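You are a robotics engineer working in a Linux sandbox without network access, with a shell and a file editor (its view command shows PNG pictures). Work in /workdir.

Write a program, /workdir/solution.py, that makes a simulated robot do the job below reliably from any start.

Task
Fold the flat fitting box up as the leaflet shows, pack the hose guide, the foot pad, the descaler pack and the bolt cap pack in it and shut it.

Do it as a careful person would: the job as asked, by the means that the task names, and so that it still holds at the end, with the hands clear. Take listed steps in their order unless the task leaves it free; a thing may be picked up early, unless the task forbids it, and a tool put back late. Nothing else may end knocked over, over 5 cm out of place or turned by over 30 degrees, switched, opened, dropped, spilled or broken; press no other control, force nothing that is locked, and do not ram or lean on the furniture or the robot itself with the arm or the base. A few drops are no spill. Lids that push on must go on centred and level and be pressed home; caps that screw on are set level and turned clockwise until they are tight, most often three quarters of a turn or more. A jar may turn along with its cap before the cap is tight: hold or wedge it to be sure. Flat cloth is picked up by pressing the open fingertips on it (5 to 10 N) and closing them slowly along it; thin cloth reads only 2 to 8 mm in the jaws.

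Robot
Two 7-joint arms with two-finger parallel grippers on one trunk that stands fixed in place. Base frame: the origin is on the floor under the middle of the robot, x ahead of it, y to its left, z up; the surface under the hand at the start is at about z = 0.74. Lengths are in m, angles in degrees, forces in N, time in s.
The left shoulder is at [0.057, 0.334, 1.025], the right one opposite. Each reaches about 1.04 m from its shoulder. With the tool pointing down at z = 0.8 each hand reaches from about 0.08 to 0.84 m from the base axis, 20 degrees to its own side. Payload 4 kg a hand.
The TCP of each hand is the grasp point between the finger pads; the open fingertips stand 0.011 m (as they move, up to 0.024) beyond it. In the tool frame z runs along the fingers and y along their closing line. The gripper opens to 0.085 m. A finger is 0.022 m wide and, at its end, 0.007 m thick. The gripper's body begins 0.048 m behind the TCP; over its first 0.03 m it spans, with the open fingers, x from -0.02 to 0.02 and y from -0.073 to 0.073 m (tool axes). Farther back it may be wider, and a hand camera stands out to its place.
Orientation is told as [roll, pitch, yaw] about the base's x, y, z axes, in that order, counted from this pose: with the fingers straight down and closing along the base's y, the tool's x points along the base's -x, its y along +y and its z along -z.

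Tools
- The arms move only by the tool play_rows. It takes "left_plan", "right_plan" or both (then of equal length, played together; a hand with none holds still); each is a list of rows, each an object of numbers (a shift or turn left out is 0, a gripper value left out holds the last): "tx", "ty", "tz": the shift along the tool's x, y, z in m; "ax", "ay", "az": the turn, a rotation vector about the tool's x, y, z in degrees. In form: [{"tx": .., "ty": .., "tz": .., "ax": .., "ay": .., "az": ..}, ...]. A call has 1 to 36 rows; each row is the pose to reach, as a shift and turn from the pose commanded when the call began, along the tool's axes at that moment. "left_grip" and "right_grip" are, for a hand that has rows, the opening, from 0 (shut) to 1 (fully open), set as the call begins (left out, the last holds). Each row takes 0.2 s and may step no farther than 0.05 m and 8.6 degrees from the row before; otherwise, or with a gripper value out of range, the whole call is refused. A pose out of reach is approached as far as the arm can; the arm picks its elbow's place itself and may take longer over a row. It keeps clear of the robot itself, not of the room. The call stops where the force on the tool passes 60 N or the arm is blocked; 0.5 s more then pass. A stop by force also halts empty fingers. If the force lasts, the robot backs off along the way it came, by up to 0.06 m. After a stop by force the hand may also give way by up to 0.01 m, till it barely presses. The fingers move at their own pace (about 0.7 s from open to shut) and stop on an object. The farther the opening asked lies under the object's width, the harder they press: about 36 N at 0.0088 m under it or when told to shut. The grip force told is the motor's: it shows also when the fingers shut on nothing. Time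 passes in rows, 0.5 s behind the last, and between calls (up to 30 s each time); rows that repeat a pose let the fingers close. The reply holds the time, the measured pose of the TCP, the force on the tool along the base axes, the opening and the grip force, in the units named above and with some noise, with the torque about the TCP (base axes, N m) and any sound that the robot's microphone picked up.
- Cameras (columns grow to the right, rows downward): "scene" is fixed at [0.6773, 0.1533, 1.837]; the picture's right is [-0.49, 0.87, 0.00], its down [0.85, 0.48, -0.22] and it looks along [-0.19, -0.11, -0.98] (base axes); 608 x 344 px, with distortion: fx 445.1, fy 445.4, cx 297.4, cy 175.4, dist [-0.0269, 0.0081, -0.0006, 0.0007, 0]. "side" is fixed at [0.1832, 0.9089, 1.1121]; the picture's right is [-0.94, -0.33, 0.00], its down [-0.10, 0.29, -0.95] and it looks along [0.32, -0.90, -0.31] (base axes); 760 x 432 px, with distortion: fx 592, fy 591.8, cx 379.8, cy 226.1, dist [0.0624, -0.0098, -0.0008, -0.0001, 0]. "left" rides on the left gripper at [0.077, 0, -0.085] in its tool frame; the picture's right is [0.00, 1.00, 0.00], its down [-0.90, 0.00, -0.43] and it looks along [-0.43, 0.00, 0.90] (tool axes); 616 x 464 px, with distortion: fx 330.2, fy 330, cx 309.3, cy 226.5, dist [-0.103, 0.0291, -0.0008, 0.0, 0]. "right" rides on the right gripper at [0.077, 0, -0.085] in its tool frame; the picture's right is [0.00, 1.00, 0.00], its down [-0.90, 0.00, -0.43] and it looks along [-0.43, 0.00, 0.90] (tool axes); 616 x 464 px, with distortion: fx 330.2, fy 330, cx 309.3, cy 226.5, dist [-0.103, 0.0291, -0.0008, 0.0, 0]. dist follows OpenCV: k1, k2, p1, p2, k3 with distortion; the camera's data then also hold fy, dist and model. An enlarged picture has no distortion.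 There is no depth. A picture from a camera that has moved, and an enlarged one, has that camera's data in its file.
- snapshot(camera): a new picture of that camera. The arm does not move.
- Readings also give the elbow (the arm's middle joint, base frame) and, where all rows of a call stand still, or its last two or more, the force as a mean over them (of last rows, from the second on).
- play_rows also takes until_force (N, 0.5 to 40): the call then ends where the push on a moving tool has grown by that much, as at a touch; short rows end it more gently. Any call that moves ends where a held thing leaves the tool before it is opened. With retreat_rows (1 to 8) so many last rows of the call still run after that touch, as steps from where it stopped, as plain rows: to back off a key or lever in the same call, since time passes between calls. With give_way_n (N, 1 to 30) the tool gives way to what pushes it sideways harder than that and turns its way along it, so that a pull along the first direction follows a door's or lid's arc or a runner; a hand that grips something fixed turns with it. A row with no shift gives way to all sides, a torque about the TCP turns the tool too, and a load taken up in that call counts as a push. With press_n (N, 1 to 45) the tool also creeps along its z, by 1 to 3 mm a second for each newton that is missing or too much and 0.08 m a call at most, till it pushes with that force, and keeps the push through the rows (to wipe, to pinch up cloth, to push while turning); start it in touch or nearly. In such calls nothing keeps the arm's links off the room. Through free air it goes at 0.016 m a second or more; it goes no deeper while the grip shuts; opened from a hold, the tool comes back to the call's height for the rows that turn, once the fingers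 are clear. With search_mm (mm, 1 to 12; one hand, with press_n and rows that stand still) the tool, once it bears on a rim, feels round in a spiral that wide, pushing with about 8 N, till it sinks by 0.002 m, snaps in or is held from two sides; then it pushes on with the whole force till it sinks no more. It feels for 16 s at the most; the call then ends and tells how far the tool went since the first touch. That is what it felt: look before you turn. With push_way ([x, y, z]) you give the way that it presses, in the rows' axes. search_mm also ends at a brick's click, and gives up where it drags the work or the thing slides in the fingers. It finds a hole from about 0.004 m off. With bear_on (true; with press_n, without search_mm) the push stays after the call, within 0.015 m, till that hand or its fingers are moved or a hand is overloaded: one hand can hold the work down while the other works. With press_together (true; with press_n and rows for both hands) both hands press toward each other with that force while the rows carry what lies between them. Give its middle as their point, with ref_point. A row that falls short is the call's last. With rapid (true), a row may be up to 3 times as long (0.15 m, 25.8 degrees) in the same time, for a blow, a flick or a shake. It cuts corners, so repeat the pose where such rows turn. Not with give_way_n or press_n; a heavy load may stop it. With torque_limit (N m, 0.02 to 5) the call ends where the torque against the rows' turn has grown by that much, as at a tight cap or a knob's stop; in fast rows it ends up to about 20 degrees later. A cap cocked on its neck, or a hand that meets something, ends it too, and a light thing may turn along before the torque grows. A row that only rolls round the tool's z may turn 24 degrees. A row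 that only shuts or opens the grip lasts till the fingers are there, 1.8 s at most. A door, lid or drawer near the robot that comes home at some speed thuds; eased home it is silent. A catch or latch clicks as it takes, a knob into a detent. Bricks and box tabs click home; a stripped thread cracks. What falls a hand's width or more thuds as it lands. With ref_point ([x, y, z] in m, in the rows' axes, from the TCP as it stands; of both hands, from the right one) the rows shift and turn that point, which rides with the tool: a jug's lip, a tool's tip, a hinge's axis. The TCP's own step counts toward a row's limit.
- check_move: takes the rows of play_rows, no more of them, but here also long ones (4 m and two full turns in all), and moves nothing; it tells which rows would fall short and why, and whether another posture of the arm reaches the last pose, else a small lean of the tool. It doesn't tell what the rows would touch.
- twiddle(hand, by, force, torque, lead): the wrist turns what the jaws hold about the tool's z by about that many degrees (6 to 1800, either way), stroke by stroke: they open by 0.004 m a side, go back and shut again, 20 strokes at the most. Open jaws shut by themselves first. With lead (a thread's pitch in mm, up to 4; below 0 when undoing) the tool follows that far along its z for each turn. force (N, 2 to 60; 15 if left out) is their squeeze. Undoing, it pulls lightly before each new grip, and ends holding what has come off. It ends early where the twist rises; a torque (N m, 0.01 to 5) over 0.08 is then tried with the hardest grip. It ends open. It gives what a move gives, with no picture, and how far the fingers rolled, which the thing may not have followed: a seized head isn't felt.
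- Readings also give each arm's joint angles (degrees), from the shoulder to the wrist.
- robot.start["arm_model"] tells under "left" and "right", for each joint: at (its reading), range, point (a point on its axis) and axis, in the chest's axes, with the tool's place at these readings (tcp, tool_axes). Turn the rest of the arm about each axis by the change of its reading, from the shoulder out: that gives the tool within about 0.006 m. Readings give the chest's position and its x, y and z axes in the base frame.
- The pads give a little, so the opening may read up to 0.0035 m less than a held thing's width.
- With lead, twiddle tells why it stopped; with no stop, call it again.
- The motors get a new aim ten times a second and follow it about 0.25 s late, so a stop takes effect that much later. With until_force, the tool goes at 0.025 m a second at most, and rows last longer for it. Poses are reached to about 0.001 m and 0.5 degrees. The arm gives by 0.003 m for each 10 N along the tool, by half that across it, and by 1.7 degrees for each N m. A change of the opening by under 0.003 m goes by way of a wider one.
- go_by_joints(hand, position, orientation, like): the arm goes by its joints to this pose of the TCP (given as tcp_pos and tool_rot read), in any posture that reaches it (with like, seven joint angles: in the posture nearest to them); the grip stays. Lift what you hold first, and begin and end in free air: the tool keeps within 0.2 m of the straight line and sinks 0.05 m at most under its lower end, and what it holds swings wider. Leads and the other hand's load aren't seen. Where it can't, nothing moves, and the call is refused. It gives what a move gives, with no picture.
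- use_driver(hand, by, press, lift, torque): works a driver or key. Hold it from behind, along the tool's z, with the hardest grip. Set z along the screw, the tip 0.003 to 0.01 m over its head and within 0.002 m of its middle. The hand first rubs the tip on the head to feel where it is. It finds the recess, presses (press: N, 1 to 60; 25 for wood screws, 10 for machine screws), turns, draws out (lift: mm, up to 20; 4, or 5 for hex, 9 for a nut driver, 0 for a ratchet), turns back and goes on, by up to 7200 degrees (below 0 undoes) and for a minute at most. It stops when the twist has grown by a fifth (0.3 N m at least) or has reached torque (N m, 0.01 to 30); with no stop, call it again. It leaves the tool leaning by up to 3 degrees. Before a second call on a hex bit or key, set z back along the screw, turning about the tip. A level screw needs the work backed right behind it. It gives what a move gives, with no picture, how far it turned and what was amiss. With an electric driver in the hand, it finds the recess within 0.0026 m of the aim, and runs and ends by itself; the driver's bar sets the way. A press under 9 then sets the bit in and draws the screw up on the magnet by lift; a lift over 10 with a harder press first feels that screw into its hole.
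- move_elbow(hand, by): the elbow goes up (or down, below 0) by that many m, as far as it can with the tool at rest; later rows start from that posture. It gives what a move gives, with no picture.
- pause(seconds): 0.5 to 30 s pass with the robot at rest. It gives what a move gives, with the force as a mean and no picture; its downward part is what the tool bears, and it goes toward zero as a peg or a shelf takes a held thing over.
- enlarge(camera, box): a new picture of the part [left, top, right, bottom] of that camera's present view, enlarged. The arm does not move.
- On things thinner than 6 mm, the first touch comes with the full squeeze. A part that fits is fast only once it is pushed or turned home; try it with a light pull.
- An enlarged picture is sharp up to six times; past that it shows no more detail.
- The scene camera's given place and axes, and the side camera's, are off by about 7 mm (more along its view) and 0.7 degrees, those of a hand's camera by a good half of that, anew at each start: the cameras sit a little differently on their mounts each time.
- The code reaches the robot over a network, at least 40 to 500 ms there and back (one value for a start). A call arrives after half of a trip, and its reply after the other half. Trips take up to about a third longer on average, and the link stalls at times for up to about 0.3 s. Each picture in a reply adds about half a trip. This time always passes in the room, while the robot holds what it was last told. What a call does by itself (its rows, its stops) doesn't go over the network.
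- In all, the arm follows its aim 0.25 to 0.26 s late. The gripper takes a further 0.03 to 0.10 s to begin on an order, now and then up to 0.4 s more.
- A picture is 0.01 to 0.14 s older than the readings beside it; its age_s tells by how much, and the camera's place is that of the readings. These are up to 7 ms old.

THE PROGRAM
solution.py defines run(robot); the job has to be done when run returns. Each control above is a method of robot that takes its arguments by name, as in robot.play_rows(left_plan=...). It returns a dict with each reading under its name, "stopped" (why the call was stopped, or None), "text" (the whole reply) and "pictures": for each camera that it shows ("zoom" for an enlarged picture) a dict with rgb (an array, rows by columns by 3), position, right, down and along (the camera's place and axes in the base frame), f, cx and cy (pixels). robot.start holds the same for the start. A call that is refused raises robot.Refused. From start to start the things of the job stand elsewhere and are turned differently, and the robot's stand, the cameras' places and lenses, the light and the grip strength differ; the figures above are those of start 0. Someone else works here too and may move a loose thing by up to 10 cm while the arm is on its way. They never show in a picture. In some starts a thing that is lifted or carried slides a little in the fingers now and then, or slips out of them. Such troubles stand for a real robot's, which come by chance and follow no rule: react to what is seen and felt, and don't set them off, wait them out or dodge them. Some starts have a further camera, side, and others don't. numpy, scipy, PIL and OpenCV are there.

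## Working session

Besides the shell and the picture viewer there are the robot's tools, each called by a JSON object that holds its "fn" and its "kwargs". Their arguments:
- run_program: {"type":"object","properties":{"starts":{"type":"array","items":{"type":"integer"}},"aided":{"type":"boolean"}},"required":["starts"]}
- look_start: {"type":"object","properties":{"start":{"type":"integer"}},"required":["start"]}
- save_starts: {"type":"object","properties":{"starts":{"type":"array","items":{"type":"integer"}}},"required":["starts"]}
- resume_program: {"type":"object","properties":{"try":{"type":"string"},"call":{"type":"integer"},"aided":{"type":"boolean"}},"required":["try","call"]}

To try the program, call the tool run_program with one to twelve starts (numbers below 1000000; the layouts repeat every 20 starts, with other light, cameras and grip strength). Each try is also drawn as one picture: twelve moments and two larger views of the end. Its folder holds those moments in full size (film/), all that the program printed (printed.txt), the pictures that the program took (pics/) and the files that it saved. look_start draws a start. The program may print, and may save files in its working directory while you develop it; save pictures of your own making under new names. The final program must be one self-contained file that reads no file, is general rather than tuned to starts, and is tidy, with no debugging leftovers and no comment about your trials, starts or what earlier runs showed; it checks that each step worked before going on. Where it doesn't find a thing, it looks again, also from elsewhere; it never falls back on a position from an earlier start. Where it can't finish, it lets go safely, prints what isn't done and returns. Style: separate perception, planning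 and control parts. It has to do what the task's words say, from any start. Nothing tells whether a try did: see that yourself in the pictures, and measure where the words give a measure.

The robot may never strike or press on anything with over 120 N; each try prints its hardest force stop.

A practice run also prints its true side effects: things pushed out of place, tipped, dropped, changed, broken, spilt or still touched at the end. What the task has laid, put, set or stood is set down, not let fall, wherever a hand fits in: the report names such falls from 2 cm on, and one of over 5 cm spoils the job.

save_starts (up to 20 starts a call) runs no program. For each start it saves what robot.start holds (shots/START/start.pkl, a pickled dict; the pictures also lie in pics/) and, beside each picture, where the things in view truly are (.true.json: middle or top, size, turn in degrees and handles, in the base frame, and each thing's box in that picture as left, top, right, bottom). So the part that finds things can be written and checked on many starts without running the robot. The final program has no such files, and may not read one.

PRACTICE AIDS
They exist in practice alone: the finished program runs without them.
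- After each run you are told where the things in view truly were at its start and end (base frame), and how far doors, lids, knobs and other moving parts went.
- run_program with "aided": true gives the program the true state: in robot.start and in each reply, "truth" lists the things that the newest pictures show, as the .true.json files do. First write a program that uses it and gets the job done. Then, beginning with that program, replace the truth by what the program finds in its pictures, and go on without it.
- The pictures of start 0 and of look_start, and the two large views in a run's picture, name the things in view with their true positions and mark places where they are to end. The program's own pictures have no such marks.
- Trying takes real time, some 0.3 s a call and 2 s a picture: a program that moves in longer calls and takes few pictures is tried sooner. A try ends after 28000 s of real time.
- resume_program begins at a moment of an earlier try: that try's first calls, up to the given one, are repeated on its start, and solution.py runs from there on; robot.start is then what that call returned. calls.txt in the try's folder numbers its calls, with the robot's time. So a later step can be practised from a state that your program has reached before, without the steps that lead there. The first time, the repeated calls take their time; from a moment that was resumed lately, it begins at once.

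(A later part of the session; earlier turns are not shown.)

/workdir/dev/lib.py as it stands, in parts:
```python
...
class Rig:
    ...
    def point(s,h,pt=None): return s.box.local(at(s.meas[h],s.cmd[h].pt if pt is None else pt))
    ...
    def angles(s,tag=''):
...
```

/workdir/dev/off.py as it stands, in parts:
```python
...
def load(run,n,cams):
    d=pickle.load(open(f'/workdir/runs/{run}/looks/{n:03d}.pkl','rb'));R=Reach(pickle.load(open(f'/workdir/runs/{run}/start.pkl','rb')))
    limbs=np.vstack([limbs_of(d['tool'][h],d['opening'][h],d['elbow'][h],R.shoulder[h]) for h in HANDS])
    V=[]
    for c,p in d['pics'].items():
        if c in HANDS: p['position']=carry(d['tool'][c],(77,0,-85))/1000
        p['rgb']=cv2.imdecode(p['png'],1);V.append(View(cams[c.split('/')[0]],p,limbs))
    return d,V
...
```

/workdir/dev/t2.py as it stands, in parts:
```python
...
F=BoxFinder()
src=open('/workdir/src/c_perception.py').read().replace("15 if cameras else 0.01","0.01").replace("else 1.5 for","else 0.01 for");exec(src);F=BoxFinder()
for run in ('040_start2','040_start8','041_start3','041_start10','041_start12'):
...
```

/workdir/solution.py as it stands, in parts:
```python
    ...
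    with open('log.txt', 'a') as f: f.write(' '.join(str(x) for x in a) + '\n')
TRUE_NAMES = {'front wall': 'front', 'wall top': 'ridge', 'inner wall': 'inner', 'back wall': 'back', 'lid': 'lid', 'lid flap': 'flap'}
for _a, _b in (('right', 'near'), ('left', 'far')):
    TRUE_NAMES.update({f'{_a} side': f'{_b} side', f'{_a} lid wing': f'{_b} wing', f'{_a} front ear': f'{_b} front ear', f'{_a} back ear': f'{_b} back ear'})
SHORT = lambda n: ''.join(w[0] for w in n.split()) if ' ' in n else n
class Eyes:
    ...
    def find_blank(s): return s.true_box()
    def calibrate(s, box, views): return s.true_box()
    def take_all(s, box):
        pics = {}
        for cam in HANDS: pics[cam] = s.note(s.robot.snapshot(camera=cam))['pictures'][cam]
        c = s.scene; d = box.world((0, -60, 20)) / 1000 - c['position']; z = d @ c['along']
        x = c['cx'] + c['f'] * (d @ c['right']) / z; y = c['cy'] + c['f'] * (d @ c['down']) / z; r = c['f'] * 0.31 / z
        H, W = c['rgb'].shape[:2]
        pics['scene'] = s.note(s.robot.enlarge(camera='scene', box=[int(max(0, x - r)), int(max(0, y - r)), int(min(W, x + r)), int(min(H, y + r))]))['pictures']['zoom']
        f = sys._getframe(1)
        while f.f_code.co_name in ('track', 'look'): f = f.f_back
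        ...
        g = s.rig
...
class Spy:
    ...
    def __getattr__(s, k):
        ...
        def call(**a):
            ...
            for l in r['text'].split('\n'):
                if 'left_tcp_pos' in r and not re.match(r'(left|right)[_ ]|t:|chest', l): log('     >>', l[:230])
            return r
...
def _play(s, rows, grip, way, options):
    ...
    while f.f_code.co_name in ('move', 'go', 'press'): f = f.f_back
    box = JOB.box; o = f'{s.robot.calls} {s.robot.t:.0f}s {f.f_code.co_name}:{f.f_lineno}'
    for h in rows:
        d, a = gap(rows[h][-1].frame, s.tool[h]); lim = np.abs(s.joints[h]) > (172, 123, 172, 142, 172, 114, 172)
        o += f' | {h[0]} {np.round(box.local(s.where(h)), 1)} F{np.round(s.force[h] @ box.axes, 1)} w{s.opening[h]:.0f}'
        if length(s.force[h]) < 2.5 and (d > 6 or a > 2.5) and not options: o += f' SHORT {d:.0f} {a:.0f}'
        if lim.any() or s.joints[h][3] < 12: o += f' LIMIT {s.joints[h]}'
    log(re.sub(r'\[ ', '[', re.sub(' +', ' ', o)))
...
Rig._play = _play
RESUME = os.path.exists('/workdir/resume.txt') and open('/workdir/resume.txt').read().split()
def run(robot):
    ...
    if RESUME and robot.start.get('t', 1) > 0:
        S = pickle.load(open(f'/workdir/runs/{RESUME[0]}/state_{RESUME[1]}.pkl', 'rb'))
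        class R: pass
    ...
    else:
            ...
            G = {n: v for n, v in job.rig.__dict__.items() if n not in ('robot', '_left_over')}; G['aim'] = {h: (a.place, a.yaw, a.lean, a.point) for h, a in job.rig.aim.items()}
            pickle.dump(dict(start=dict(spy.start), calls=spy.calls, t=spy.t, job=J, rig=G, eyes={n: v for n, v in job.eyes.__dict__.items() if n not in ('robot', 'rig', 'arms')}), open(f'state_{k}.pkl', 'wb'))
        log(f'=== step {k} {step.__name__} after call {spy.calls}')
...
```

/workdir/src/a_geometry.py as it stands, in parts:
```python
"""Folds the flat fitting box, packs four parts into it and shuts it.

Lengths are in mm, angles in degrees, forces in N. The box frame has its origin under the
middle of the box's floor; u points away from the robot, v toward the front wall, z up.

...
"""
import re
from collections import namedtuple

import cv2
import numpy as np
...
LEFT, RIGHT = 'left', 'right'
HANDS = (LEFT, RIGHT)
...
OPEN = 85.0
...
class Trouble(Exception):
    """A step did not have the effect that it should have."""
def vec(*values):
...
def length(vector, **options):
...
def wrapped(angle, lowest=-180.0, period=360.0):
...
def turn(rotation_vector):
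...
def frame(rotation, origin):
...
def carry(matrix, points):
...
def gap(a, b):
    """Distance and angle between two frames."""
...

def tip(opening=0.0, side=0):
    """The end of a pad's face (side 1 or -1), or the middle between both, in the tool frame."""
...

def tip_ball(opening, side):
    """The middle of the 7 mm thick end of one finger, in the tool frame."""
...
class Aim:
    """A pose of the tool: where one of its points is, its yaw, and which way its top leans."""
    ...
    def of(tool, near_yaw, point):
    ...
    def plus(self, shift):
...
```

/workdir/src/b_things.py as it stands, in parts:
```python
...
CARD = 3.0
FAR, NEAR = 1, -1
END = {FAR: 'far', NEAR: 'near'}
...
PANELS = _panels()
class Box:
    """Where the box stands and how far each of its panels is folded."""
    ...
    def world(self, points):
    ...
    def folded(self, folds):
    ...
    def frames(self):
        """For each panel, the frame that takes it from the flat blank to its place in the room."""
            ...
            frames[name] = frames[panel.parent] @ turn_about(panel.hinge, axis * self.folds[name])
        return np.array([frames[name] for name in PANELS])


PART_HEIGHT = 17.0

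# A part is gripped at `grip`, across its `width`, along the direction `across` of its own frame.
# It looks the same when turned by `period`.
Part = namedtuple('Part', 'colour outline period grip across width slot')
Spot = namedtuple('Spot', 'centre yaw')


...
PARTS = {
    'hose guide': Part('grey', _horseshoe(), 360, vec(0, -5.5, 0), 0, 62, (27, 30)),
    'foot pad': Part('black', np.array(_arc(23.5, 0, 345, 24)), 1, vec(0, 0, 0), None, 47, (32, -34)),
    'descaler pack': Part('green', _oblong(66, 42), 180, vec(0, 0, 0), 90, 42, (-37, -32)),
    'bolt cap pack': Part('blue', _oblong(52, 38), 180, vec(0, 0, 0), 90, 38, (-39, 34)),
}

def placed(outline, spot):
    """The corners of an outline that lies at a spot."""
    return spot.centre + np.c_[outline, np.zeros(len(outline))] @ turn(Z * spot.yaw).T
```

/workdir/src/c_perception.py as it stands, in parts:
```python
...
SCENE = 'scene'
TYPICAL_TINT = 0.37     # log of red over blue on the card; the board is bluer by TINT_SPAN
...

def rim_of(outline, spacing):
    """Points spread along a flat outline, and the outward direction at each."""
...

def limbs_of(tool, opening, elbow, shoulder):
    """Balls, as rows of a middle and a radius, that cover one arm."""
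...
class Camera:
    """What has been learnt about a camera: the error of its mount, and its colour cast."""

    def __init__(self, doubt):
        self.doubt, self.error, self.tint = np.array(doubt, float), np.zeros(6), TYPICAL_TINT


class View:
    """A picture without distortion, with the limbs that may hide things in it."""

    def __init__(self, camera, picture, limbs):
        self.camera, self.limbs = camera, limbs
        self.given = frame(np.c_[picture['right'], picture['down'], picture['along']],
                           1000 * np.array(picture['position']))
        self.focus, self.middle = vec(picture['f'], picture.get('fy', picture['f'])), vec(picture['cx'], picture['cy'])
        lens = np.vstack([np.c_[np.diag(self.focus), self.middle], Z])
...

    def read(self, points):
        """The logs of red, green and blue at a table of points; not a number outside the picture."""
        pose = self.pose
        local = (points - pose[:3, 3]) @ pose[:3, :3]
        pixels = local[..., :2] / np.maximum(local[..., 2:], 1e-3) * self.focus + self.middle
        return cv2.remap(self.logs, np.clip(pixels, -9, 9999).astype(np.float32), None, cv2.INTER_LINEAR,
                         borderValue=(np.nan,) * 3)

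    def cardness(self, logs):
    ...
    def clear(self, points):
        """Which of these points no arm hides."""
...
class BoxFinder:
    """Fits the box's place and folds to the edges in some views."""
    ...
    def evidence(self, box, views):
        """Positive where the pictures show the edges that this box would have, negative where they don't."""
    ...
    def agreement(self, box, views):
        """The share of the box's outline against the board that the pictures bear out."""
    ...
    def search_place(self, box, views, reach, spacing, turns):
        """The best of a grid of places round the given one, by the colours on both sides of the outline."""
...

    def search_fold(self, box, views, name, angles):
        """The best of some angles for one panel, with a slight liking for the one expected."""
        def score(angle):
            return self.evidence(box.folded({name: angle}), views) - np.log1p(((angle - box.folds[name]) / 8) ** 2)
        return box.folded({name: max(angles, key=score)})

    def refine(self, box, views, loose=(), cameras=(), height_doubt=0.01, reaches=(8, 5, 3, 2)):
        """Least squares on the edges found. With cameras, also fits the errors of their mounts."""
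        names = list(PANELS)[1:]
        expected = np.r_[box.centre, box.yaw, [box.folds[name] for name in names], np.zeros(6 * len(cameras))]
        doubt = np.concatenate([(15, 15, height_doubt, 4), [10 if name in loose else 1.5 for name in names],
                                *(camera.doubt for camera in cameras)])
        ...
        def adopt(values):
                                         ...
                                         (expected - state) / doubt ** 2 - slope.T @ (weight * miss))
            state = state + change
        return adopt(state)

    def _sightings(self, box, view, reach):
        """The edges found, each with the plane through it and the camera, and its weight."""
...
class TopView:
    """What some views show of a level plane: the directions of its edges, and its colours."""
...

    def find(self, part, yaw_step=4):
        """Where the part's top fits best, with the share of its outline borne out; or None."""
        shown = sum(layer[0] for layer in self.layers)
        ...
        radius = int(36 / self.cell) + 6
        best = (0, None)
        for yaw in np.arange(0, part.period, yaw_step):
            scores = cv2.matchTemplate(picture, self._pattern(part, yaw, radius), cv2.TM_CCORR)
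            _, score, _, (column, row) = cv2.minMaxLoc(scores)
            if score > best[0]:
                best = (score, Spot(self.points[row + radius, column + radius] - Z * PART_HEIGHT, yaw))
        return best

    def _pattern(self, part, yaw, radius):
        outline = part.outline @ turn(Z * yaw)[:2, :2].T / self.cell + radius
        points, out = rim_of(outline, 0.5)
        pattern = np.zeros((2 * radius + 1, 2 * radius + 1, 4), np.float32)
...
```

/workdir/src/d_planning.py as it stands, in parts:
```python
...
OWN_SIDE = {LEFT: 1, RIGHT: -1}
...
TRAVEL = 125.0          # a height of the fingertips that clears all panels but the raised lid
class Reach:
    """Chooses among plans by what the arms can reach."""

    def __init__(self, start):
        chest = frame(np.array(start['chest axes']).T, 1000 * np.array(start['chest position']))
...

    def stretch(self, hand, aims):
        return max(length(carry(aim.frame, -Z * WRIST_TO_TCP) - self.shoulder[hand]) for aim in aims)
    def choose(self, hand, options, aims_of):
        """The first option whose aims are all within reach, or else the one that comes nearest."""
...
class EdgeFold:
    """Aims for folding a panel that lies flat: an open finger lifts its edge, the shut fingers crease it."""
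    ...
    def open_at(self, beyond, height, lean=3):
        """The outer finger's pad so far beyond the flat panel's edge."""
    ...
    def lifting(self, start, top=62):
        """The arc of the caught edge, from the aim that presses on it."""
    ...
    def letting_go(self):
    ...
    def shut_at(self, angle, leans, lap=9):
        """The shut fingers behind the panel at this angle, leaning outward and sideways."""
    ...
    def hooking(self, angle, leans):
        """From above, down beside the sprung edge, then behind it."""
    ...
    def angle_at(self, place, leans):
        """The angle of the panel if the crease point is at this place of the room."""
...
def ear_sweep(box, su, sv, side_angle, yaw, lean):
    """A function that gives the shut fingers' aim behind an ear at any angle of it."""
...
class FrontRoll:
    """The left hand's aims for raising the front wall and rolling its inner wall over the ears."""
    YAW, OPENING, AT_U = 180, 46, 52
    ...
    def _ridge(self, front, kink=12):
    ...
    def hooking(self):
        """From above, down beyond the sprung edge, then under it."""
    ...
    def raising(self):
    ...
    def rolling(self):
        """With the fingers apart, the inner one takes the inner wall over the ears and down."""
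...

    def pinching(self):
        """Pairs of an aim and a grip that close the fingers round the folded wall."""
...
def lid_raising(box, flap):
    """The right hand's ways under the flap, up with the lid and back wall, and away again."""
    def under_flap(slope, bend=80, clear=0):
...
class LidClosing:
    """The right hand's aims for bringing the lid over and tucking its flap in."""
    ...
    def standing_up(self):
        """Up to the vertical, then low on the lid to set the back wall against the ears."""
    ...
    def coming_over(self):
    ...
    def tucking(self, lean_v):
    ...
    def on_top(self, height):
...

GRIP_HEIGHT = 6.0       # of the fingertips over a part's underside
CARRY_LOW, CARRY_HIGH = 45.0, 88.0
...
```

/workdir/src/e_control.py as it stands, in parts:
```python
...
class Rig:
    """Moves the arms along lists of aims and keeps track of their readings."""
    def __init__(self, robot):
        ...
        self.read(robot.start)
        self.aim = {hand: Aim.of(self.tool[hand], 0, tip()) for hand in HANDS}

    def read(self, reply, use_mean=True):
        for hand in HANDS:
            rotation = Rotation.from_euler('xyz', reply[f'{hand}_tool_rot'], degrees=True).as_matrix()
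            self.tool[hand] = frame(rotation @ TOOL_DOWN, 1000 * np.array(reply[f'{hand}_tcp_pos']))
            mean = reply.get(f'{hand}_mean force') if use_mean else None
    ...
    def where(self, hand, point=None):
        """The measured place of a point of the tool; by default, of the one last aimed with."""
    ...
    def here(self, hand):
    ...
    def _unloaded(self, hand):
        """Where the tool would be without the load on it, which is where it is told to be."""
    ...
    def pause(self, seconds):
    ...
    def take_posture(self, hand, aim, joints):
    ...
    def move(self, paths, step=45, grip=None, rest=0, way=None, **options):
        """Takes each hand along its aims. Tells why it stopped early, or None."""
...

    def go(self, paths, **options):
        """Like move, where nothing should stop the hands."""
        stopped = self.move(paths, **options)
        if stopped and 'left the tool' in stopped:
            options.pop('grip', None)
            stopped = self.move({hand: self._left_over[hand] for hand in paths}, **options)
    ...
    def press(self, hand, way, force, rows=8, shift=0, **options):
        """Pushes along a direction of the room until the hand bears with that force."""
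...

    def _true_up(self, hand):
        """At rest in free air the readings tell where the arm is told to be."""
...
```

View /workdir/pics/m.png

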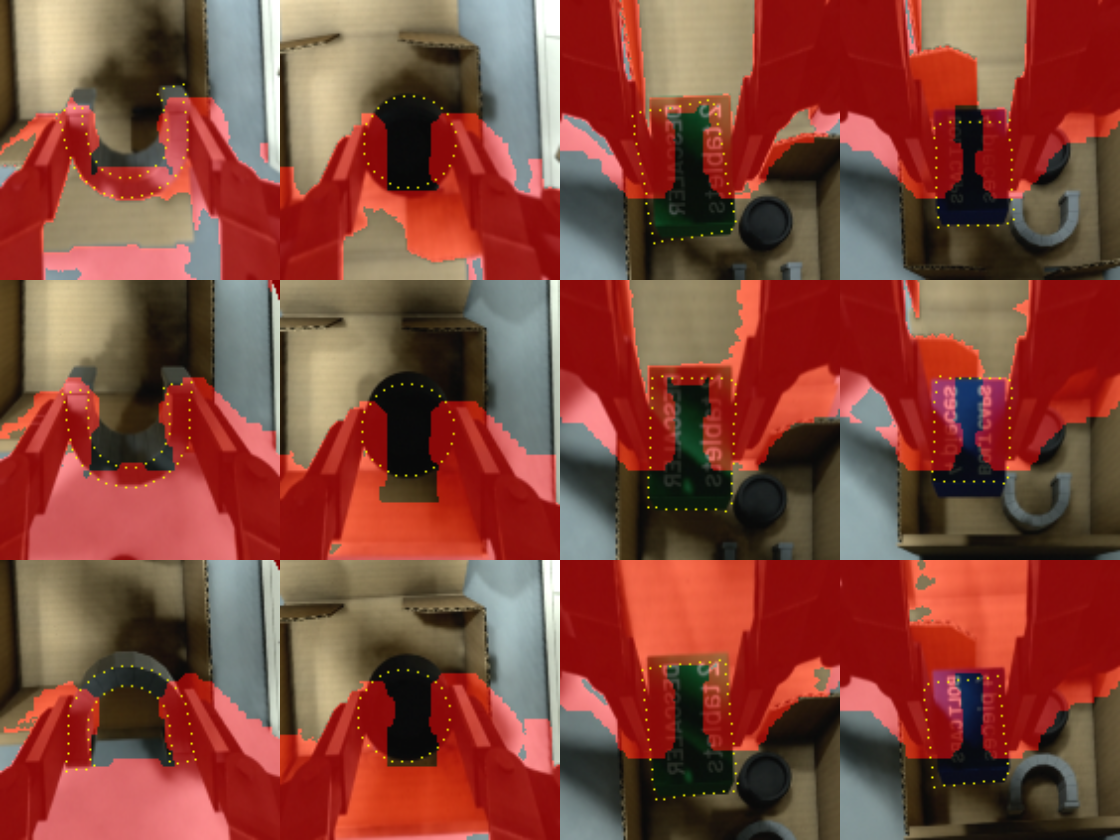

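```bash
cd /workdir; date; cp -r src dev/src_041; python3 - <<'E'
p='/workdir/src/c_perception.py';s=open(p).read()
s=s.replace('''    """What has been learnt about a camera: the error of its mount, and its colour cast."""

    def __init__(self, doubt):
        self.doubt, self.error, self.tint = np.array(doubt, float), np.zeros(6), TYPICAL_TINT
''','''    """What has been learnt about a camera: the error of its mount (a shift and a turn), and its colour cast."""

    def __init__(self, shift_doubt, turn_doubt):
        self.doubt = np.r_[shift_doubt * vec(1, 1, 1.8), turn_doubt * vec(1, 1, 1)]
        self.error, self.tint = np.zeros(6), TYPICAL_TINT
''')
s=s.replace('''    def __init__(self, camera, picture, limbs):
        self.camera, self.limbs = camera, limbs
        self.given = frame(np.c_[picture['right'], picture['down'], picture['along']],
                           1000 * np.array(picture['position']))
''','''    def __init__(self, camera, picture, place, limbs):
        self.camera, self.limbs = camera, limbs
        self.given = frame(np.c_[picture['right'], picture['down'], picture['along']], place)
''')
s=s.replace('''    def read(self, points):
        """The logs of red, green and blue at a table of points; not a number outside the picture."""
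        pose = self.pose
        local = (points - pose[:3, 3]) @ pose[:3, :3]
        pixels = local[..., :2] / np.maximum(local[..., 2:], 1e-3) * self.focus + self.middle
        return cv2.remap(self.logs, np.clip(pixels, -9, 9999).astype(np.float32), None, cv2.INTER_LINEAR,
                         borderValue=(np.nan,) * 3)
''','''    def pixels(self, points):
        local = carry(np.linalg.inv(self.pose), points)
        return local[..., :2] / np.maximum(local[..., 2:], 1e-3) * self.focus + self.middle

    def read(self, points):
        """The logs of red, green and blue at a table of points; not a number outside the picture."""
        pixels = np.clip(self.pixels(points), -9, 9999).astype(np.float32)
        return cv2.remap(self.logs, pixels, None, cv2.INTER_LINEAR, borderValue=(np.nan,) * 3)
''')
# rim_of moves to the geometry
a=s.index('def rim_of');b=s.index('def limbs_of');rim=s[a:b];s=s[:a]+s[b:]
s=s.replace('''    def search_fold(self, box, views, name, angles):
        """The best of some angles for one panel, with a slight liking for the one expected."""
        def score(angle):
            return self.evidence(box.folded({name: angle}), views) - np.log1p(((angle - box.folds[name]) / 8) ** 2)
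        return box.folded({name: max(angles, key=score)})
''','''    def search_fold(self, box, views, name):
        """The best angle for one panel, with a slight liking for the one expected."""
        def score(angle):
            return self.evidence(box.folded({name: angle}), views) - np.log1p(((angle - box.folds[name]) / 8) ** 2)

        step = {'back': 1.0, 'lid': 1.25, 'front': 2.0}.get(name, 3.5)
        return box.folded({name: max(np.arange(-70 if 'ear' in name else 0, 118, step), key=score)})

    def follow(self, box, views, loose):
        """The box near where it is expected, with its loose panels searched for in turn."""
        box = self.refine(box, views, reaches=(8, 4))
        for name in loose:
            box = self.search_fold(box, views, name)
        return self.refine(box, views, loose, reaches=(6, 3, 2))
''')
s=s.replace('''        """Least squares on the edges found. With cameras, also fits the errors of their mounts."""''','''        """Least squares on the edges found. With cameras, also fits the errors of their mounts.

        Panels that aren't loose may give a little in the fit, but keep their angles.
        """''')
s=s.replace('''            state = state + change
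        return adopt(state)
''','''            state = state + change
        fitted = adopt(state)
        return Box(fitted.centre, fitted.yaw, {**box.folds, **{name: fitted.folds[name] for name in loose}})
''')
s=s.replace('''    def find(self, part, yaw_step=4):
        """Where the part's top fits best, with the share of its outline borne out; or None."""''','''    def find(self, part, yaw_step, least):
        """Where the part's top fits best, or None if it nowhere scores as much as `least`."""''')
s=s.replace("        best = (0, None)\n","        best = None\n").replace('''            if score > best[0]:
                best = (score, Spot(self.points[row + radius, column + radius] - Z * PART_HEIGHT, yaw))
''','''            if score > least:
                least, best = score, Spot(self.points[row + radius, column + radius] - Z * PART_HEIGHT, yaw)
''')
s=s.replace('''    def _pattern(self, part, yaw, radius):
''','''    def _pattern(self, part, yaw, radius):
        """Rewards edges along the outline and the colour within it; an outline in plain view without edges costs."""
''')
s+='''

# ------------------------------------------------------------------------ the cameras together

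class Eyes:
    """Takes pictures, and finds the box and the parts in them."""
    SURE, LOST = 0.8, 0.5

    def __init__(self, robot, arms):
        self.robot, self.arms, self.finder = robot, arms, BoxFinder()
        self.cameras = {LEFT: Camera(3, 0.4), RIGHT: Camera(3, 0.4), SCENE: Camera(6, 0.7)}
        pictures = robot.start['pictures']
        self.mount = {hand: carry(np.linalg.inv(arms.tool[hand]), 1000 * np.array(pictures[hand]['position']))
                      for hand in HANDS}
        self.first_views = [self._view(name, pictures[name]) for name in (SCENE, *HANDS)]

    def _view(self, name, picture):
        arms = self.arms
        place = 1000 * np.array(picture['position']) if name == SCENE else carry(arms.tool[name], self.mount[name])
        limbs = [limbs_of(arms.tool[hand], arms.opening[hand], arms.elbow[hand], arms.shoulder[hand]) for hand in HANDS]
        return View(self.cameras[name], picture, place, np.vstack(limbs))

    def snapshots(self, *names):
        return [self._view(name, self.robot.snapshot(camera=name)['pictures'][name]) for name in names]

    def close_up(self, points):
        """The scene camera's view, enlarged round some points."""
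        whole = self.first_views[0]
        pixels, size = whole.pixels(points), vec(*whole.logs.shape[1::-1])
        corners = np.r_[np.clip(pixels.min(axis=0) - 15, 0, size - 60), np.clip(pixels.max(axis=0) + 15, 60, size)]
        picture = self.robot.enlarge(camera=SCENE, box=[int(value) for value in corners])['pictures']['zoom']
        return [self._view(SCENE, picture)]

    def views_of(self, box):
        return self.snapshots(*HANDS) + self.close_up(box.corners())

    def find_blank(self, views):
        """The flat blank, anywhere in front of the robot, or None."""
        box = self.finder.search_place(Box((520, 50, 745), 0), views, 280, 14, np.arange(-40, 41, 5))
        box = self.finder.refine(box, views, cameras=self.cameras.values(), height_doubt=10, reaches=(16, 12, 8, 5, 3))
        return box if self.finder.agreement(box, views) > self.LOST else None

    def calibrate(self, box, views, height_doubt):
        """Fits the cameras' mounts and colour casts on the flat blank, which all views must show in one place."""
        box = self.finder.refine(box, views, cameras=self.cameras.values(), height_doubt=height_doubt,
                                 reaches=(14, 10, 6, 4, 3, 2, 2))
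        if min(self.finder.agreement(box, views[k:k + 3]) for k in range(0, len(views), 3)) < self.SURE:
            raise Trouble('the pictures of the blank disagree')
        card = box.world([(u, v, CARD) for u in range(-70, 71, 20) for v in range(-270, 181, 20)])
        for camera in self.cameras.values():
            logs = np.vstack([view.read(card[None])[0][view.clear(card)] for view in views if view.camera is camera])
            if np.isfinite(logs).any():
                camera.tint = np.nanmedian(logs[:, 0] - logs[:, 2])
        return box

    def track(self, box, views, loose):
        """The box as the views show it; where they don't bear it out, it is searched for farther afield."""
        finder = self.finder
        found = finder.follow(box, views, loose)
        if finder.agreement(found, views) < self.SURE:
            views = views + self.snapshots(SCENE)
            moved = finder.search_place(found, views, 140, 10, np.arange(-40, 41, 5))
            moved = finder.follow(finder.refine(moved, views, reaches=(14, 10)), views, loose)
            found = max(found, moved, key=lambda option: finder.evidence(option, views))
        if finder.agreement(found, views) < self.LOST:
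            raise Trouble('the box does not look as it should')
        return found

    def find_parts(self, names, views, box):
        """Roughly where these parts lie anywhere round the box; None for those not seen."""
        top = TopView(views, box.world((20, -60, PART_HEIGHT)), (320, 620), 1.5)
        return {name: top.find(PARTS[name], 8, 0.3) for name in names}

    def find_part(self, name, hand, near, box, reach):
        """Where a part lies, as seen from a hand that hovers near it, or None."""
        near = box.world((*box.local(near)[:2], CARD if box.surrounds(near) else 0))
        views = self.snapshots(hand) + self.close_up(near + reach * np.array([X, Y, -X, -Y]))
        return TopView(views, near + Z * PART_HEIGHT, reach + 42, 1.0).find(PARTS[name], 4, 0.2)
'''
open(p,'w').write(s)

p='/workdir/src/a_geometry.py';s=open(p).read()
s=s.replace('def tip(opening',rim+'def tip(opening',1).replace("import re\nfrom collections import namedtuple\n","import re\nfrom collections import namedtuple\nfrom functools import partial\n")
open(p,'w').write(s)

p='/workdir/src/b_things.py';s=open(p).read()
s=s.replace('''        return np.array([frames[name] for name in PANELS])
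''','''        return np.array([frames[name] for name in PANELS])

    def corners(self, spacing=15):
        """Points of the room along the edges of all panels."""
        return np.vstack([carry(panel_frame, rim_of(panel.outline, spacing)[0] + Z * CARD / 2)
                          for panel_frame, panel in zip(self.frames(), PANELS.values())])

    def surrounds(self, point):
        return bool(np.all(np.abs(self.local(point)[:2]) < (89, 81)))
''').replace('def corners','def rim')
s=s.replace('''    """The corners of an outline that lies at a spot."""
    return spot.centre + np.c_[outline, np.zeros(len(outline))] @ turn(Z * spot.yaw).T''','''    """Points along the top edge of a part that lies at a spot."""
    return spot.centre + rim_of(part.outline, 4)[0] @ turn(Z * spot.yaw).T + Z * PART_HEIGHT''').replace("def placed(outline, spot)","def placed(part, spot)")
open(p,'w').write(s)
p='/workdir/src/c_perception.py';s=open(p).read().replace('box.corners()','box.rim()');open(p,'w').write(s)

p='/workdir/src/d_planning.py';s=open(p).read()
a=s.index("    def __init__(self, start):");b=s.index("    def stretch")
s=s[:a]+"    def __init__(self, shoulder):\n        self.shoulder = shoulder\n\n"+s[b:]
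s=s.replace('''    def pinching(self):''','''    def catching(self):
        """For a wall that was rolled but sprang open: the outer finger stands it up, the inner one rolls it again."""
        def outer_finger_at(front, beyond):
            place = self._ridge(front, 45) + vec(0, 7 + beyond, -16)
            return self.box.aim(place, self.YAW, Y * 25, tip_ball(self.OPENING, -1))

        first = outer_finger_at(self.front, 14)
        return [first.plus(Z * 70), first, outer_finger_at(88, 0)] + self.rolling()[-3:]

    def pinching(self):''')
a=s.index("GRIP_HEIGHT = ")
s=s[:a]+'''GRIP_HEIGHT = 4.5       # of the fingertips over a part's underside
CARRY_LOW, CARRY_HIGH = 42.0, 80.0

Grasp = namedtuple('Grasp', 'aim opening room')


def room_for_hand(aim, opening, obstacles):
    """How far the hand stays from some points as it comes straight down to an aim."""
    x, y, z = carry(np.linalg.inv(aim.frame), obstacles).T
    blocks = [(0, -11, 11, opening / 2 + 7), (38, -18, 18, opening / 2 + 22), (55, -20, 20, opening / 4 + 52),
              (80, -38, 38, 73), (80, 0, 100, 24), (125, -48, 100, 48)]
    return min(np.max([low - x, x - high, np.abs(y) - half], axis=0)[aim.point[2] - z >= height].min(initial=99)
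               for height, low, high, half in blocks)


def grasp_for(name, hand, spot, box, obstacles):
    """The grip on a part where it lies: as wide open and with as little turn of the wrist as there is room for."""
    part = PARTS[name]
    place = spot.centre + turn(Z * spot.yaw) @ part.grip + Z * GRIP_HEIGHT
    easiest = box.yaw + OWN_SIDE[hand] * 100
    if part.across is None:
        yaws = box.yaw + np.arange(-180, 181, 15)
    else:
        yaws = spot.yaw + part.across - 90 + 180 * np.arange(-3, 3)
    yaws = sorted((yaw for yaw in yaws if abs(yaw - easiest) <= 115), key=lambda yaw: abs(yaw - easiest))
    aims = [Aim(place, yaw, point=tip(part.width)) for yaw in yaws]
    grasps = [Grasp(aim, opening, room_for_hand(aim, opening, obstacles))
              for opening in (min(OPEN, part.width + 24), part.width + 14, part.width + 8) for aim in aims]
    return max(grasps, key=lambda grasp: min(grasp.room, 4))


def setting_down(name, hand, spot, grip, box):
    """The aim that stands a part, gripped with the aim `grip`, in its place in the box."""
    part = PARTS[name]
    yaw = box.yaw + 90 * OWN_SIDE[hand]
    off_centre = turn(Z * (spot.yaw + yaw - grip.yaw)) @ part.grip
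    return Aim(box.world((*part.slot, CARD + GRIP_HEIGHT)) + off_centre, yaw, point=grip.point)


def way_to_box(hand, start, goal, box):
    """From over a part's place to over its place in the box: low, and on the near side of the raised lid."""
    def at(u, v, height, yaw):
        return box.aim((u, v, height), yaw, point=goal.point)

    (u, v, _), (goal_u, goal_v, _) = box.local(start.place), box.local(goal.place)
    if box.surrounds(start.place):
        return [at(goal_u, goal_v, CARRY_LOW, goal.yaw - box.yaw)]
    if hand == LEFT and v > 135:
        way = [at(goal_u, 150, CARRY_LOW, 90), at(goal_u, 135, CARRY_HIGH, 90)]
    elif hand == LEFT or v > -90:
        way = [at(u, v, CARRY_HIGH, start.yaw - box.yaw)]
    else:
        way = [at(-148, -90, CARRY_LOW, -15), at(-148, -40, CARRY_HIGH, -15)]
        if u > -100 or v < -330:
            way = [at(u, min(v, -385), CARRY_LOW, start.yaw - box.yaw), at(-120, -385, CARRY_LOW, -20),
                   at(-148, -330, CARRY_LOW, -15)] + way
    return way + [at(goal_u, goal_v, CARRY_HIGH, goal.yaw - box.yaw)]


def way_over(start, goal, box):
    """From one aim to another, over the raised lid if it stands between them or near."""
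    rim = box.local(box.rim())
    tall = rim[rim[:, 2] > 80]
    ends = box.local(np.array([start.place, goal.place]))
    if not len(tall) or ends[:, 1].min() > tall[:, 1].max() + 110 or ends[:, 1].max() < tall[:, 1].min() - 110:
        return [goal]
    return [aim.plus(Z * max(0, tall[:, 2].max() + 30 - end[2])) for aim, end in zip((start, goal), ends)] + [goal]
'''
open(p,'w').write(s)

p='/workdir/src/e_control.py';s=open(p).read()
s=s.replace('''        self.aim = {hand: Aim.of(self.tool[hand], 0, tip()) for hand in HANDS}
''','''        self.aim = {hand: Aim.of(self.tool[hand], 0, tip()) for hand in HANDS}
        self._left_over = {}
        chest = frame(np.array(robot.start['chest axes']).T, 1000 * np.array(robot.start['chest position']))
        self.shoulder = {hand: carry(chest, 1000 * np.array(robot.start['arm_model'][hand]['point'][1]))
                         for hand in HANDS}
''')
s=s.replace('''    def go(self, paths, **options):
        """Like move, where nothing should stop the hands."""
        stopped = self.move(paths, **options)
        if stopped and 'left the tool' in stopped:
''','''    def go(self, paths, laden=False, **options):
        """Like move, where nothing should stop the hands. Only a laden hand has anything to lose."""
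        stopped = self.move(paths, **options)
        if stopped and 'left the tool' in stopped and not laden:
''')
s=s.replace('''    def _true_up(self, hand):''','''    def relax(self, hand, rise=0):
        """Ends a push: takes the load off the hand where it is, and lifts it."""
        self.aim[hand] = self._unloaded(hand)
        self.go({hand: self.here(hand).plus(Z * rise)}, step=20, rest=2)

    def _true_up(self, hand):''')
open(p,'w').write(s)
E
cat > src/f_job.py <<'E'

# ======================================================================== the job

# Where a hand bears down to keep the box in place, and where the other one waits meanwhile.
Hold = namedtuple('Hold', 'hand place yaw lean force waiting')

FOR_FAR_SIDE = Hold(RIGHT, (0, -45, CARD), 0, 35, 42, ((90, 50, TRAVEL), 90))
FOR_NEAR_SIDE = Hold(LEFT, (0, 45, CARD), 180, 35, 42, ((-90, -50, TRAVEL), -90))
FOR_FRONT = Hold(RIGHT, (0, -35, CARD), 0, 30, 40, ((60, 130, TRAVEL), 15, Y * 15))
FOR_LID_EDGES = Hold(LEFT, (0, -170, CARD), 180, 35, 42, ((60, -290, TRAVEL), -90))
FOR_RAISING = Hold(LEFT, (50, 73.5, 56), 180, 40, 30, ((0, -350, TRAVEL), -180, -Y * 40))
FOR_SHUTTING = Hold(LEFT, (50, 73.5, 56), 180, 40, 30, ((-35, -380, 190), -35, -Y * 30))

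# Places and yaws of the left and the right hand for looking at the whole table.
SURVEY = ((((-20, 90, 280), 15), ((-20, -270, 280), -15)),
          (((0, 130, 260), 180), ((0, -270, 240), -180)),
          (((0, 215, 270), 90), ((0, -360, 270), -90)),
          (((0, 110, 240), 90), ((0, -270, 240), -90)))

LOCKED = dict.fromkeys(('front', 'ridge', 'inner', 'far side', 'near side', 'far front ear', 'near front ear'), 90)
SPRUNG = 18     # a panel that stands up this far lets the shut fingers in behind it
TRIES = 4


def require(condition, trouble):
    if not condition:
        raise Trouble(trouble)


def springs_back_to(crease):
    return 0.62 * crease - 4


class Job:
    """The steps of the job. Each ends by checking its effect, and can be begun again after any trouble."""

    def __init__(self, robot):
        self.robot, self.rig = robot, Rig(robot)
        self.reach, self.eyes = Reach(self.rig.shoulder), Eyes(robot, self.rig)
        self.box, self.spots = None, {}
        self.held, self.gripping, self.retries = None, None, 0

    def steps(self):
        """Each step's name, what does it, and the panels that it moves."""
        steps = [('find the blank', self.survey, ())]
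        for su, hold in ((FAR, FOR_FAR_SIDE), (NEAR, FOR_NEAR_SIDE)):
            panels = [f'{END[su]} {panel}' for panel in ('side', 'front ear', 'back ear')]
            steps.append((f'fold the {panels[0]}', partial(self.fold_side, su, hold), panels))
        for su, sv, which in ((NEAR, -1, 'back'), (FAR, -1, 'back'), (FAR, 1, 'front'), (NEAR, 1, 'front')):
            panels = [f'{END[su]} side', f'{END[su]} {which} ear']
            steps.append((f'fold the {panels[1]}', partial(self.fold_ear, su, sv, *panels), panels))
        steps.append(('roll the front wall', self.roll_front, ('front', 'inner', 'ridge')))
        for name in ('far wing', 'near wing', 'flap'):
            steps.append((f'fold the {name}', partial(self.fold_lid_edge, name), (name,)))
        steps.append(('raise the lid', self.raise_lid, ('back', 'lid', 'flap')))
        steps += [(f'pack the {name}', partial(self.pack, name), ()) for name in PARTS]
        return steps + [('shut the lid', self.shut_lid, ('back', 'lid', 'flap'))]

    def attempt(self, what, step, panels):
        """Does a step; after trouble, lets go, looks afresh and begins it again. Tells whether it got done."""
        for self.retries in range(TRIES):
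            try:
                if self.retries and self.box:
                    self.look_afresh(panels)
                step()
                return True
            except (Trouble, self.robot.Refused) as trouble:
                print(f'Trouble in "{what}": {trouble}')
                self.withdraw()
        return False

    # ------------------------------------------------------------------ looking

    def look(self, expected=None):
        """Brings the box up to date; `expected` gives the panels that have moved, with their likely angles."""
        expected = expected or {}
        box = self.box.folded(expected)
        self.box = self.eyes.track(box, self.eyes.views_of(box), list(expected))

    def travel(self, aims, **options):
        """Takes hands to aims in the free air."""
        self.rig.go({hand: way_over(self.rig.aim[hand], aim, self.box) for hand, aim in aims.items()}, **options)

    def view_from(self, poses):
        self.travel({hand: self.box.aim(*pose) for hand, pose in zip(HANDS, poses)}, rest=2)
        return self.eyes.snapshots(*HANDS, SCENE)

    def look_afresh(self, panels):
        self.box = self.eyes.track(self.box, self.view_from(SURVEY[-1]), panels)

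    def survey(self):
        rig, eyes = self.rig, self.eyes
        self.box = None if self.retries else eyes.find_blank(eyes.first_views)
        for hand in HANDS:
            aside = OWN_SIDE[hand] * 260 + (0.5 * self.box.centre[1] if self.box else 0)
            rig.take_posture(hand, Aim((400, aside, 1050), OWN_SIDE[hand] * 45), (0, 15, -10, 90, 5, 75, 110))
        self.box = self.box or eyes.find_blank(eyes.snapshots(*HANDS, SCENE))
        require(self.box, 'the blank is not to be seen')
        views = [view for poses in SURVEY for view in self.view_from(poses)]
        self.box = eyes.calibrate(self.box, views, height_doubt=10)
        self.box = eyes.calibrate(self.feel_height(), views, height_doubt=0.01)
        self.spots = eyes.find_parts(PARTS, views, self.box)

    def feel_height(self):
        """The box at the height that a touch on its lid tells."""
        rig, box = self.rig, self.box
        rig.go({RIGHT: [box.aim((0, -190, height), -90) for height in (TRAVEL, 25)]}, grip={RIGHT: 0}, rest=1)
        require(rig.move({RIGHT: box.aim((0, -190, -20), -90)}, until_force=3), 'the blank is not to be felt')
        rig.pause(0.5)
        height = rig.where(RIGHT)[2] - CARD
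        rig.go({RIGHT: box.aim((0, -190, TRAVEL), -90)}, rest=1)
        return Box((*box.centre[:2], height), box.yaw)

    # ------------------------------------------------------------------ holding and letting go

    def hold(self, hold):
        """Bears down on the box with the shut fingers of one hand, while the other one gets ready."""
        if self.held is hold:
            return
        self.let_go()
        rig, hand, other = self.rig, hold.hand, HANDS[hold.hand == LEFT]

        def over(height):
            return self.box.aim(vec(*hold.place) + Z * height, hold.yaw, Y * OWN_SIDE[hand] * hold.lean)

        for _ in range(3):
            above = over(TRAVEL - hold.place[2])
            self.travel({hand: above, other: self.box.aim(*hold.waiting)}, grip={hand: 0}, rest=2)
            self.look()
            if gap(above.frame, over(TRAVEL - hold.place[2]).frame)[0] < 15:
                break
        rig.go({hand: [over(50), over(10)]}, step=30, rest=1)
        self.held = hold
        rig.press(hand, -Z, hold.force, bear_on=True)
        rig.press(hand, -Z, hold.force, rows=5, shift=0.6 * rig.force[hand] * (1, 1, 0), bear_on=True)
        self.look()
        miss = self.box.local(rig.where(hand)) - hold.place
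        require(length(miss[:2]) < 15 and abs(miss[2]) < 8 and rig.force[hand][2] > hold.force / 2,
                'the hand does not bear on the box')

    def let_go(self):
        if self.held:
            hand, self.held = self.held.hand, None
            self.rise(hand)

    def rise(self, hand):
        rig = self.rig
        rig.relax(hand, 18)
        rig.go({hand: rig.aim[hand].plus(Z * max(0, TRAVEL - self.box.local(rig.aim[hand].place)[2]))})

    def withdraw(self):
        """Sets down what a hand still grips, and draws both hands back along their fingers."""
        rig = self.rig
        try:
            if self.gripping:
                hand, opening = self.gripping
                rig.move({hand: rig.aim[hand].plus(-Z * self.box.local(rig.where(hand))[2])}, until_force=3)
                rig.move({hand: rig.aim[hand]}, grip={hand: opening}, rest=4)
            for hand in HANDS if self.box else ():
                height = self.box.local(rig.where(hand))[2]
                if height < TRAVEL + 40:
                    rig.relax(hand)
                    back = rig.aim[hand].plus(-rig.aim[hand].axes[:, 2] * np.clip(TRAVEL - height, 50, 100))
                    rig.move({hand: [back, back.plus(Z * 40)]}, step=20, rest=2)
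        except (Trouble, self.robot.Refused) as trouble:
            print(f'Trouble in letting go: {trouble}')
        self.held = self.gripping = None

    # ------------------------------------------------------------------ sides, wings and flap

    def lift_edge(self, hand, name, along, yaw, top=62):
        """Presses an open finger against a flat panel's edge and takes the edge up."""
        rig, plan = self.rig, EdgeFold(self.box, name, along, yaw)
        rig.go({hand: plan.open_at(6, 75)}, grip={hand: OPEN}, rest=2)
        rig.go({hand: plan.open_at(6, 4)}, step=25, rest=1)
        rig.press(hand, -Z, 3, rows=7)
        rig.press(hand, self.box.axes @ -plan.out, 13, rows=12)
        rig.go({hand: plan.lifting(rig.aim[hand], top)}, rest=2)
        rig.go({hand: plan.letting_go()}, step=15, rest=2)
        self.look({name: springs_back_to(top)})
        require(self.box.folds[name] > SPRUNG, f'the edge of the {name} did not come up')

    def crease(self, hand, name, along, yaw, goal):
        """Takes a sprung panel over to the angle `goal` with the shut fingers, and keeps it there a while."""
        rig, plan = self.rig, EdgeFold(self.box, name, along, yaw)
        start = self.box.folds[name] - 9
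        sideways = np.abs(np.cross(plan.out, Z)) * (OWN_SIDE[hand] if plan.out[0] else -1)
        options = [(out, sideways * aside) for out, aside in ((8, 0), (4, 0), (4, 10), (0, 10), (0, 20), (-4, 22))]
        leans = self.reach.choose(hand, options, lambda option: plan.hooking(start, option))
        above, *behind = plan.hooking(start, leans)
        rig.go({hand: above}, grip={hand: 0}, rest=3)
        angle = min(135, goal)
        rig.go({hand: behind + [plan.shut_at(a, leans) for a in np.linspace(start, angle, 14)[1:]]}, step=25, rest=1)
        for _ in range(8):
            short = goal - plan.angle_at(rig.where(hand), leans)
            if short < 1.5 or length(rig.force[hand]) > 28:
                break
            angle += min(12, 1.4 * short)
            rig.go({hand: plan.shut_at(angle, leans)}, rest=1)
        rig.pause(4)
        rig.go({hand: [plan.shut_at(a, leans) for a in (140, 120, 100, 85) if a < goal]
                + [plan.shut_at(75, leans).plus(Z * 45)]})
        rig.go({hand: self.box.aim(plan.hinge - plan.out * 25 + Z * TRAVEL, yaw)}, rest=2)

    def fold_edge(self, hand, name, along, yaw, goal, least, pushed_along=()):
        """Folds a panel until it stays at the angle `least` or more."""
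        if self.box.folds[name] >= least:
            return
        if self.box.folds[name] <= SPRUNG:
            self.lift_edge(hand, name, along, yaw)
        else:
            goal += 3 * self.retries
        self.crease(hand, name, along, yaw, goal)
        self.look({name: springs_back_to(goal), **dict(pushed_along)})
        require(self.box.folds[name] >= least, f'the {name} springs back too far')

    def fold_side(self, su, hold):
        self.hold(hold)
        ears = {f'{END[su]} {which} ear': -42 for which in ('front', 'back')}
        self.fold_edge(LEFT if su == FAR else RIGHT, f'{END[su]} side', su * 35, su * 90, 159, 86, ears)

    def fold_lid_edge(self, name):
        self.hold(FOR_LID_EDGES)
        if name == 'flap':
            self.rig.go({RIGHT: self.box.aim((0, -320, TRAVEL), -180)})
            self.fold_edge(RIGHT, name, 0, -180, 100, 50)
        else:
            self.rig.go({RIGHT: self.box.aim((60 * PANELS[name].out[0], -280, TRAVEL), -90)})
            self.fold_edge(RIGHT, name, -245, -90, 153, 84)

    # ------------------------------------------------------------------ ears

    def fold_ear(self, su, sv, side, name):
        hand, hold, goal, least = (LEFT, FOR_FRONT, 150, 79) if sv > 0 else (RIGHT, FOR_NEAR_SIDE, 163, 86)
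        if self.box.folds[name] >= least:
            return
        self.hold(hold)
        rig, start, goal = self.rig, self.box.folds[name] - 14, goal + 3 * self.retries

        def sweep(lean):
            return ear_sweep(self.box, su, sv, self.box.folds[side], 15 * sv, lean)

        behind = sweep(self.reach.choose(hand, (15, 20, 25, 30), lambda lean: [sweep(lean)(start)]))
        rig.go({hand: [behind(start, TRAVEL - 10), behind(start, 65)]}, grip={hand: 0}, rest=2)
        rig.go({hand: [behind(a) for a in np.linspace(start, goal, 20)]}, step=25, rest=2)
        rig.pause(3)
        rig.go({hand: [behind(goal - 25), behind(goal - 50), behind(goal - 65, 10), behind(goal - 70, 60),
                       behind(goal - 70, 100)]}, rest=2)
        self.look({side: 89, name: 89})
        require(self.box.folds[name] >= least, f'the {name} springs back too far')

    # ------------------------------------------------------------------ the front wall

    def roll_front(self):
        self.hold(FOR_FRONT)
        rig = self.rig
        if self.box.folds['inner'] <= SPRUNG:
            rig.go({LEFT: EdgeFold(self.box, 'inner', 0, FrontRoll.YAW).open_at(6, TRAVEL)})
            self.lift_edge(LEFT, 'inner', 0, FrontRoll.YAW, 68)
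        plan = FrontRoll(self.box)
        if plan.front + plan.bend < 130:
            above, *under = plan.hooking()
            rig.go({LEFT: above}, grip={LEFT: 0}, rest=3)
            rig.go({LEFT: under}, step=25, rest=1)
            rig.go({LEFT: plan.raising()}, step=25, rest=1)
            first, *over = plan.rolling()
        else:
            first, *over = plan.catching()
        rig.go({LEFT: first}, grip={LEFT: plan.OPENING}, rest=2)
        rig.go({LEFT: over}, rest=2)
        self.box = self.box.folded({'front': 60, 'ridge': 40, 'inner': 75})
        self.gripping = (LEFT, OPEN)
        for aim, grip in plan.pinching():
            rig.go({LEFT: aim}, grip={LEFT: grip}, rest=3 if grip else 5)
        require(rig.opening[LEFT] > 6, 'the inner wall is not between the fingers')
        clicked = self.press_tabs_home()
        rig.relax(LEFT)
        rig.go({LEFT: rig.aim[LEFT]}, grip={LEFT: 30 if clicked else OPEN}, rest=4)
        self.gripping = None
        rig.go({LEFT: rig.aim[LEFT].plus(Z * 105), RIGHT: self.box.aim((-80, -120, TRAVEL), -30)}, rest=2)
        self.box = self.box.folded(LOCKED)
        self.look({'front': 90})
        if self.box.folds['front'] < 80:
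            self.box = self.box.folded({'ridge': 40, 'inner': 75})
            raise Trouble('the front wall sprang open')
        self.box = self.box.folded(LOCKED)

    def press_tabs_home(self):
        """While the left hand pinches the rolled wall, the right one presses on its top. Tells if the tabs clicked."""
        rig = self.rig
        rig.heard = ''
        rig.press(LEFT, -Z, 22, bear_on=True)
        self.let_go()
        for inward, lean in ((3, (-12, -20)), (5.5, (-6, -24)), (1, (-12, -12))):
            v = self.box.local(rig.where(LEFT))[1] - inward
            rig.go({RIGHT: [self.box.aim((-60, 20, 115), 0, (-12, -22))]
                    + [self.box.aim((-52, v, height), 0, lean) for height in (100, 70)]}, rest=2)
            for force in (15, 25, 35, 45):
                rig.press(RIGHT, -Z, force, rows=6)
            self.rise(RIGHT)
            if 'click' in rig.heard:
                return True
        return False

    # ------------------------------------------------------------------ the lid

    def raise_lid(self):
        rig = self.rig
        if self.box.folds['back'] + self.box.folds['lid'] > 25:
            return
        self.hold(FOR_RAISING)
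        under, up, away = lid_raising(self.box, self.box.folds['flap'])
        rig.go({RIGHT: under}, step=25, rest=1)
        rig.go({RIGHT: up}, step=25, rest=1)
        rig.pause(2)
        rig.go({RIGHT: away + [self.box.aim((0, -380, 170), -180)]}, step=30, rest=2)
        self.let_go()
        self.box = self.box.folded({'lid': 5})
        self.look({'back': 38, 'lid': 5, 'flap': self.box.folds['flap']})
        require(self.box.folds['back'] + self.box.folds['lid'] > 25, 'the lid fell back')

    def shut_lid(self):
        rig = self.rig
        if self.box.folds['back'] + self.box.folds['lid'] < 160:
            self.tuck_flap()
        plan = LidClosing(self.box, self.box.folds['flap'])
        rig.go({RIGHT: [plan.on_top(height) for height in (TRAVEL, 95, 76)]}, step=12, grip={RIGHT: 0}, rest=1)
        if self.held:
            rig.go({LEFT: [rig.here(LEFT), rig.here(LEFT).plus(self.box.axes @ vec(0, 50, 70))]}, step=20, rest=2)
            self.held = None
        rig.go({RIGHT: plan.on_top(63 - self.retries)}, step=8, rest=4)
        rig.go({RIGHT: plan.on_top(TRAVEL)})
        rig.go({LEFT: self.box.aim((0, 190, 160), 180), RIGHT: self.box.aim((0, -190, 160), -180)}, rest=2)
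        self.box = self.box.folded({'back': 89, 'flap': 88})
        self.look({'lid': 91})
        require(self.box.folds['lid'] > 86, 'the lid is not down')

    def tuck_flap(self):
        """Brings the lid over, and steers its flap in behind the front wall."""
        rig = self.rig
        self.hold(FOR_SHUTTING)
        plan = LidClosing(self.box, self.box.folds['flap'])
        rig.go({RIGHT: plan.behind(180 - self.box.folds['back'] - self.box.folds['lid'])}, step=30, grip={RIGHT: 0})
        rig.go({RIGHT: plan.standing_up()}, step=25, rest=1)
        rig.go({RIGHT: plan.coming_over()}, step=20, rest=1)
        rig.go({RIGHT: plan.tucking(self.reach.choose(RIGHT, (8, 4, 0, -4, -8), plan.tucking))}, step=12, rest=1)
        rig.go({RIGHT: rig.aim[RIGHT].plus(self.box.axes @ vec(0, 14, 4))}, step=20, rest=1)
        rig.go({RIGHT: [rig.aim[RIGHT].plus(Z * 50), plan.on_top(TRAVEL)]}, rest=2)
        self.box = self.box.folded({'back': 88, 'flap': 92})
        self.look({'lid': 82})
        require(self.box.folds['lid'] > 72, 'the flap did not stay in')

    # ------------------------------------------------------------------ packing

    def grasp(self, name, hand):
        others = [placed(PARTS[other], spot) for other, spot in self.spots.items() if spot and other != name]
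        return grasp_for(name, hand, self.spots[name], self.box, np.vstack([self.box.rim(5), *others]))

    def hover_over(self, name):
        """Brings a hand over a part and finds it from there. Gives the hand and its grasp."""
        if not self.spots[name]:
            views = [view for poses in SURVEY[::-1][:1 + self.retries] + SURVEY[2:3] for view in self.view_from(poses)]
            self.spots.update(self.eyes.find_parts([name], views, self.box))
        for _ in range(3):
            before = self.spots[name]
            require(before, f'the {name} is not to be seen')
            u, v, _ = self.box.local(before.centre)
            hand = LEFT if v > 81 or (v > -81 and u > -89 and PARTS[name].slot[0] > 0) else RIGHT
            other, grasp = HANDS[hand == LEFT], self.grasp(name, hand)
            if hand == LEFT and self.box.local(self.rig.aim[other].place)[1] > -200:
                self.travel({other: self.box.aim((0, -380, 170), -90)})
            if hand == RIGHT and self.box.local(self.rig.aim[other].place)[1] < 200:
                self.travel({other: self.box.aim((0, 220, 170), 90)})
            self.travel({hand: grasp.aim.plus(Z * TRAVEL)}, grip={hand: grasp.opening}, rest=2)
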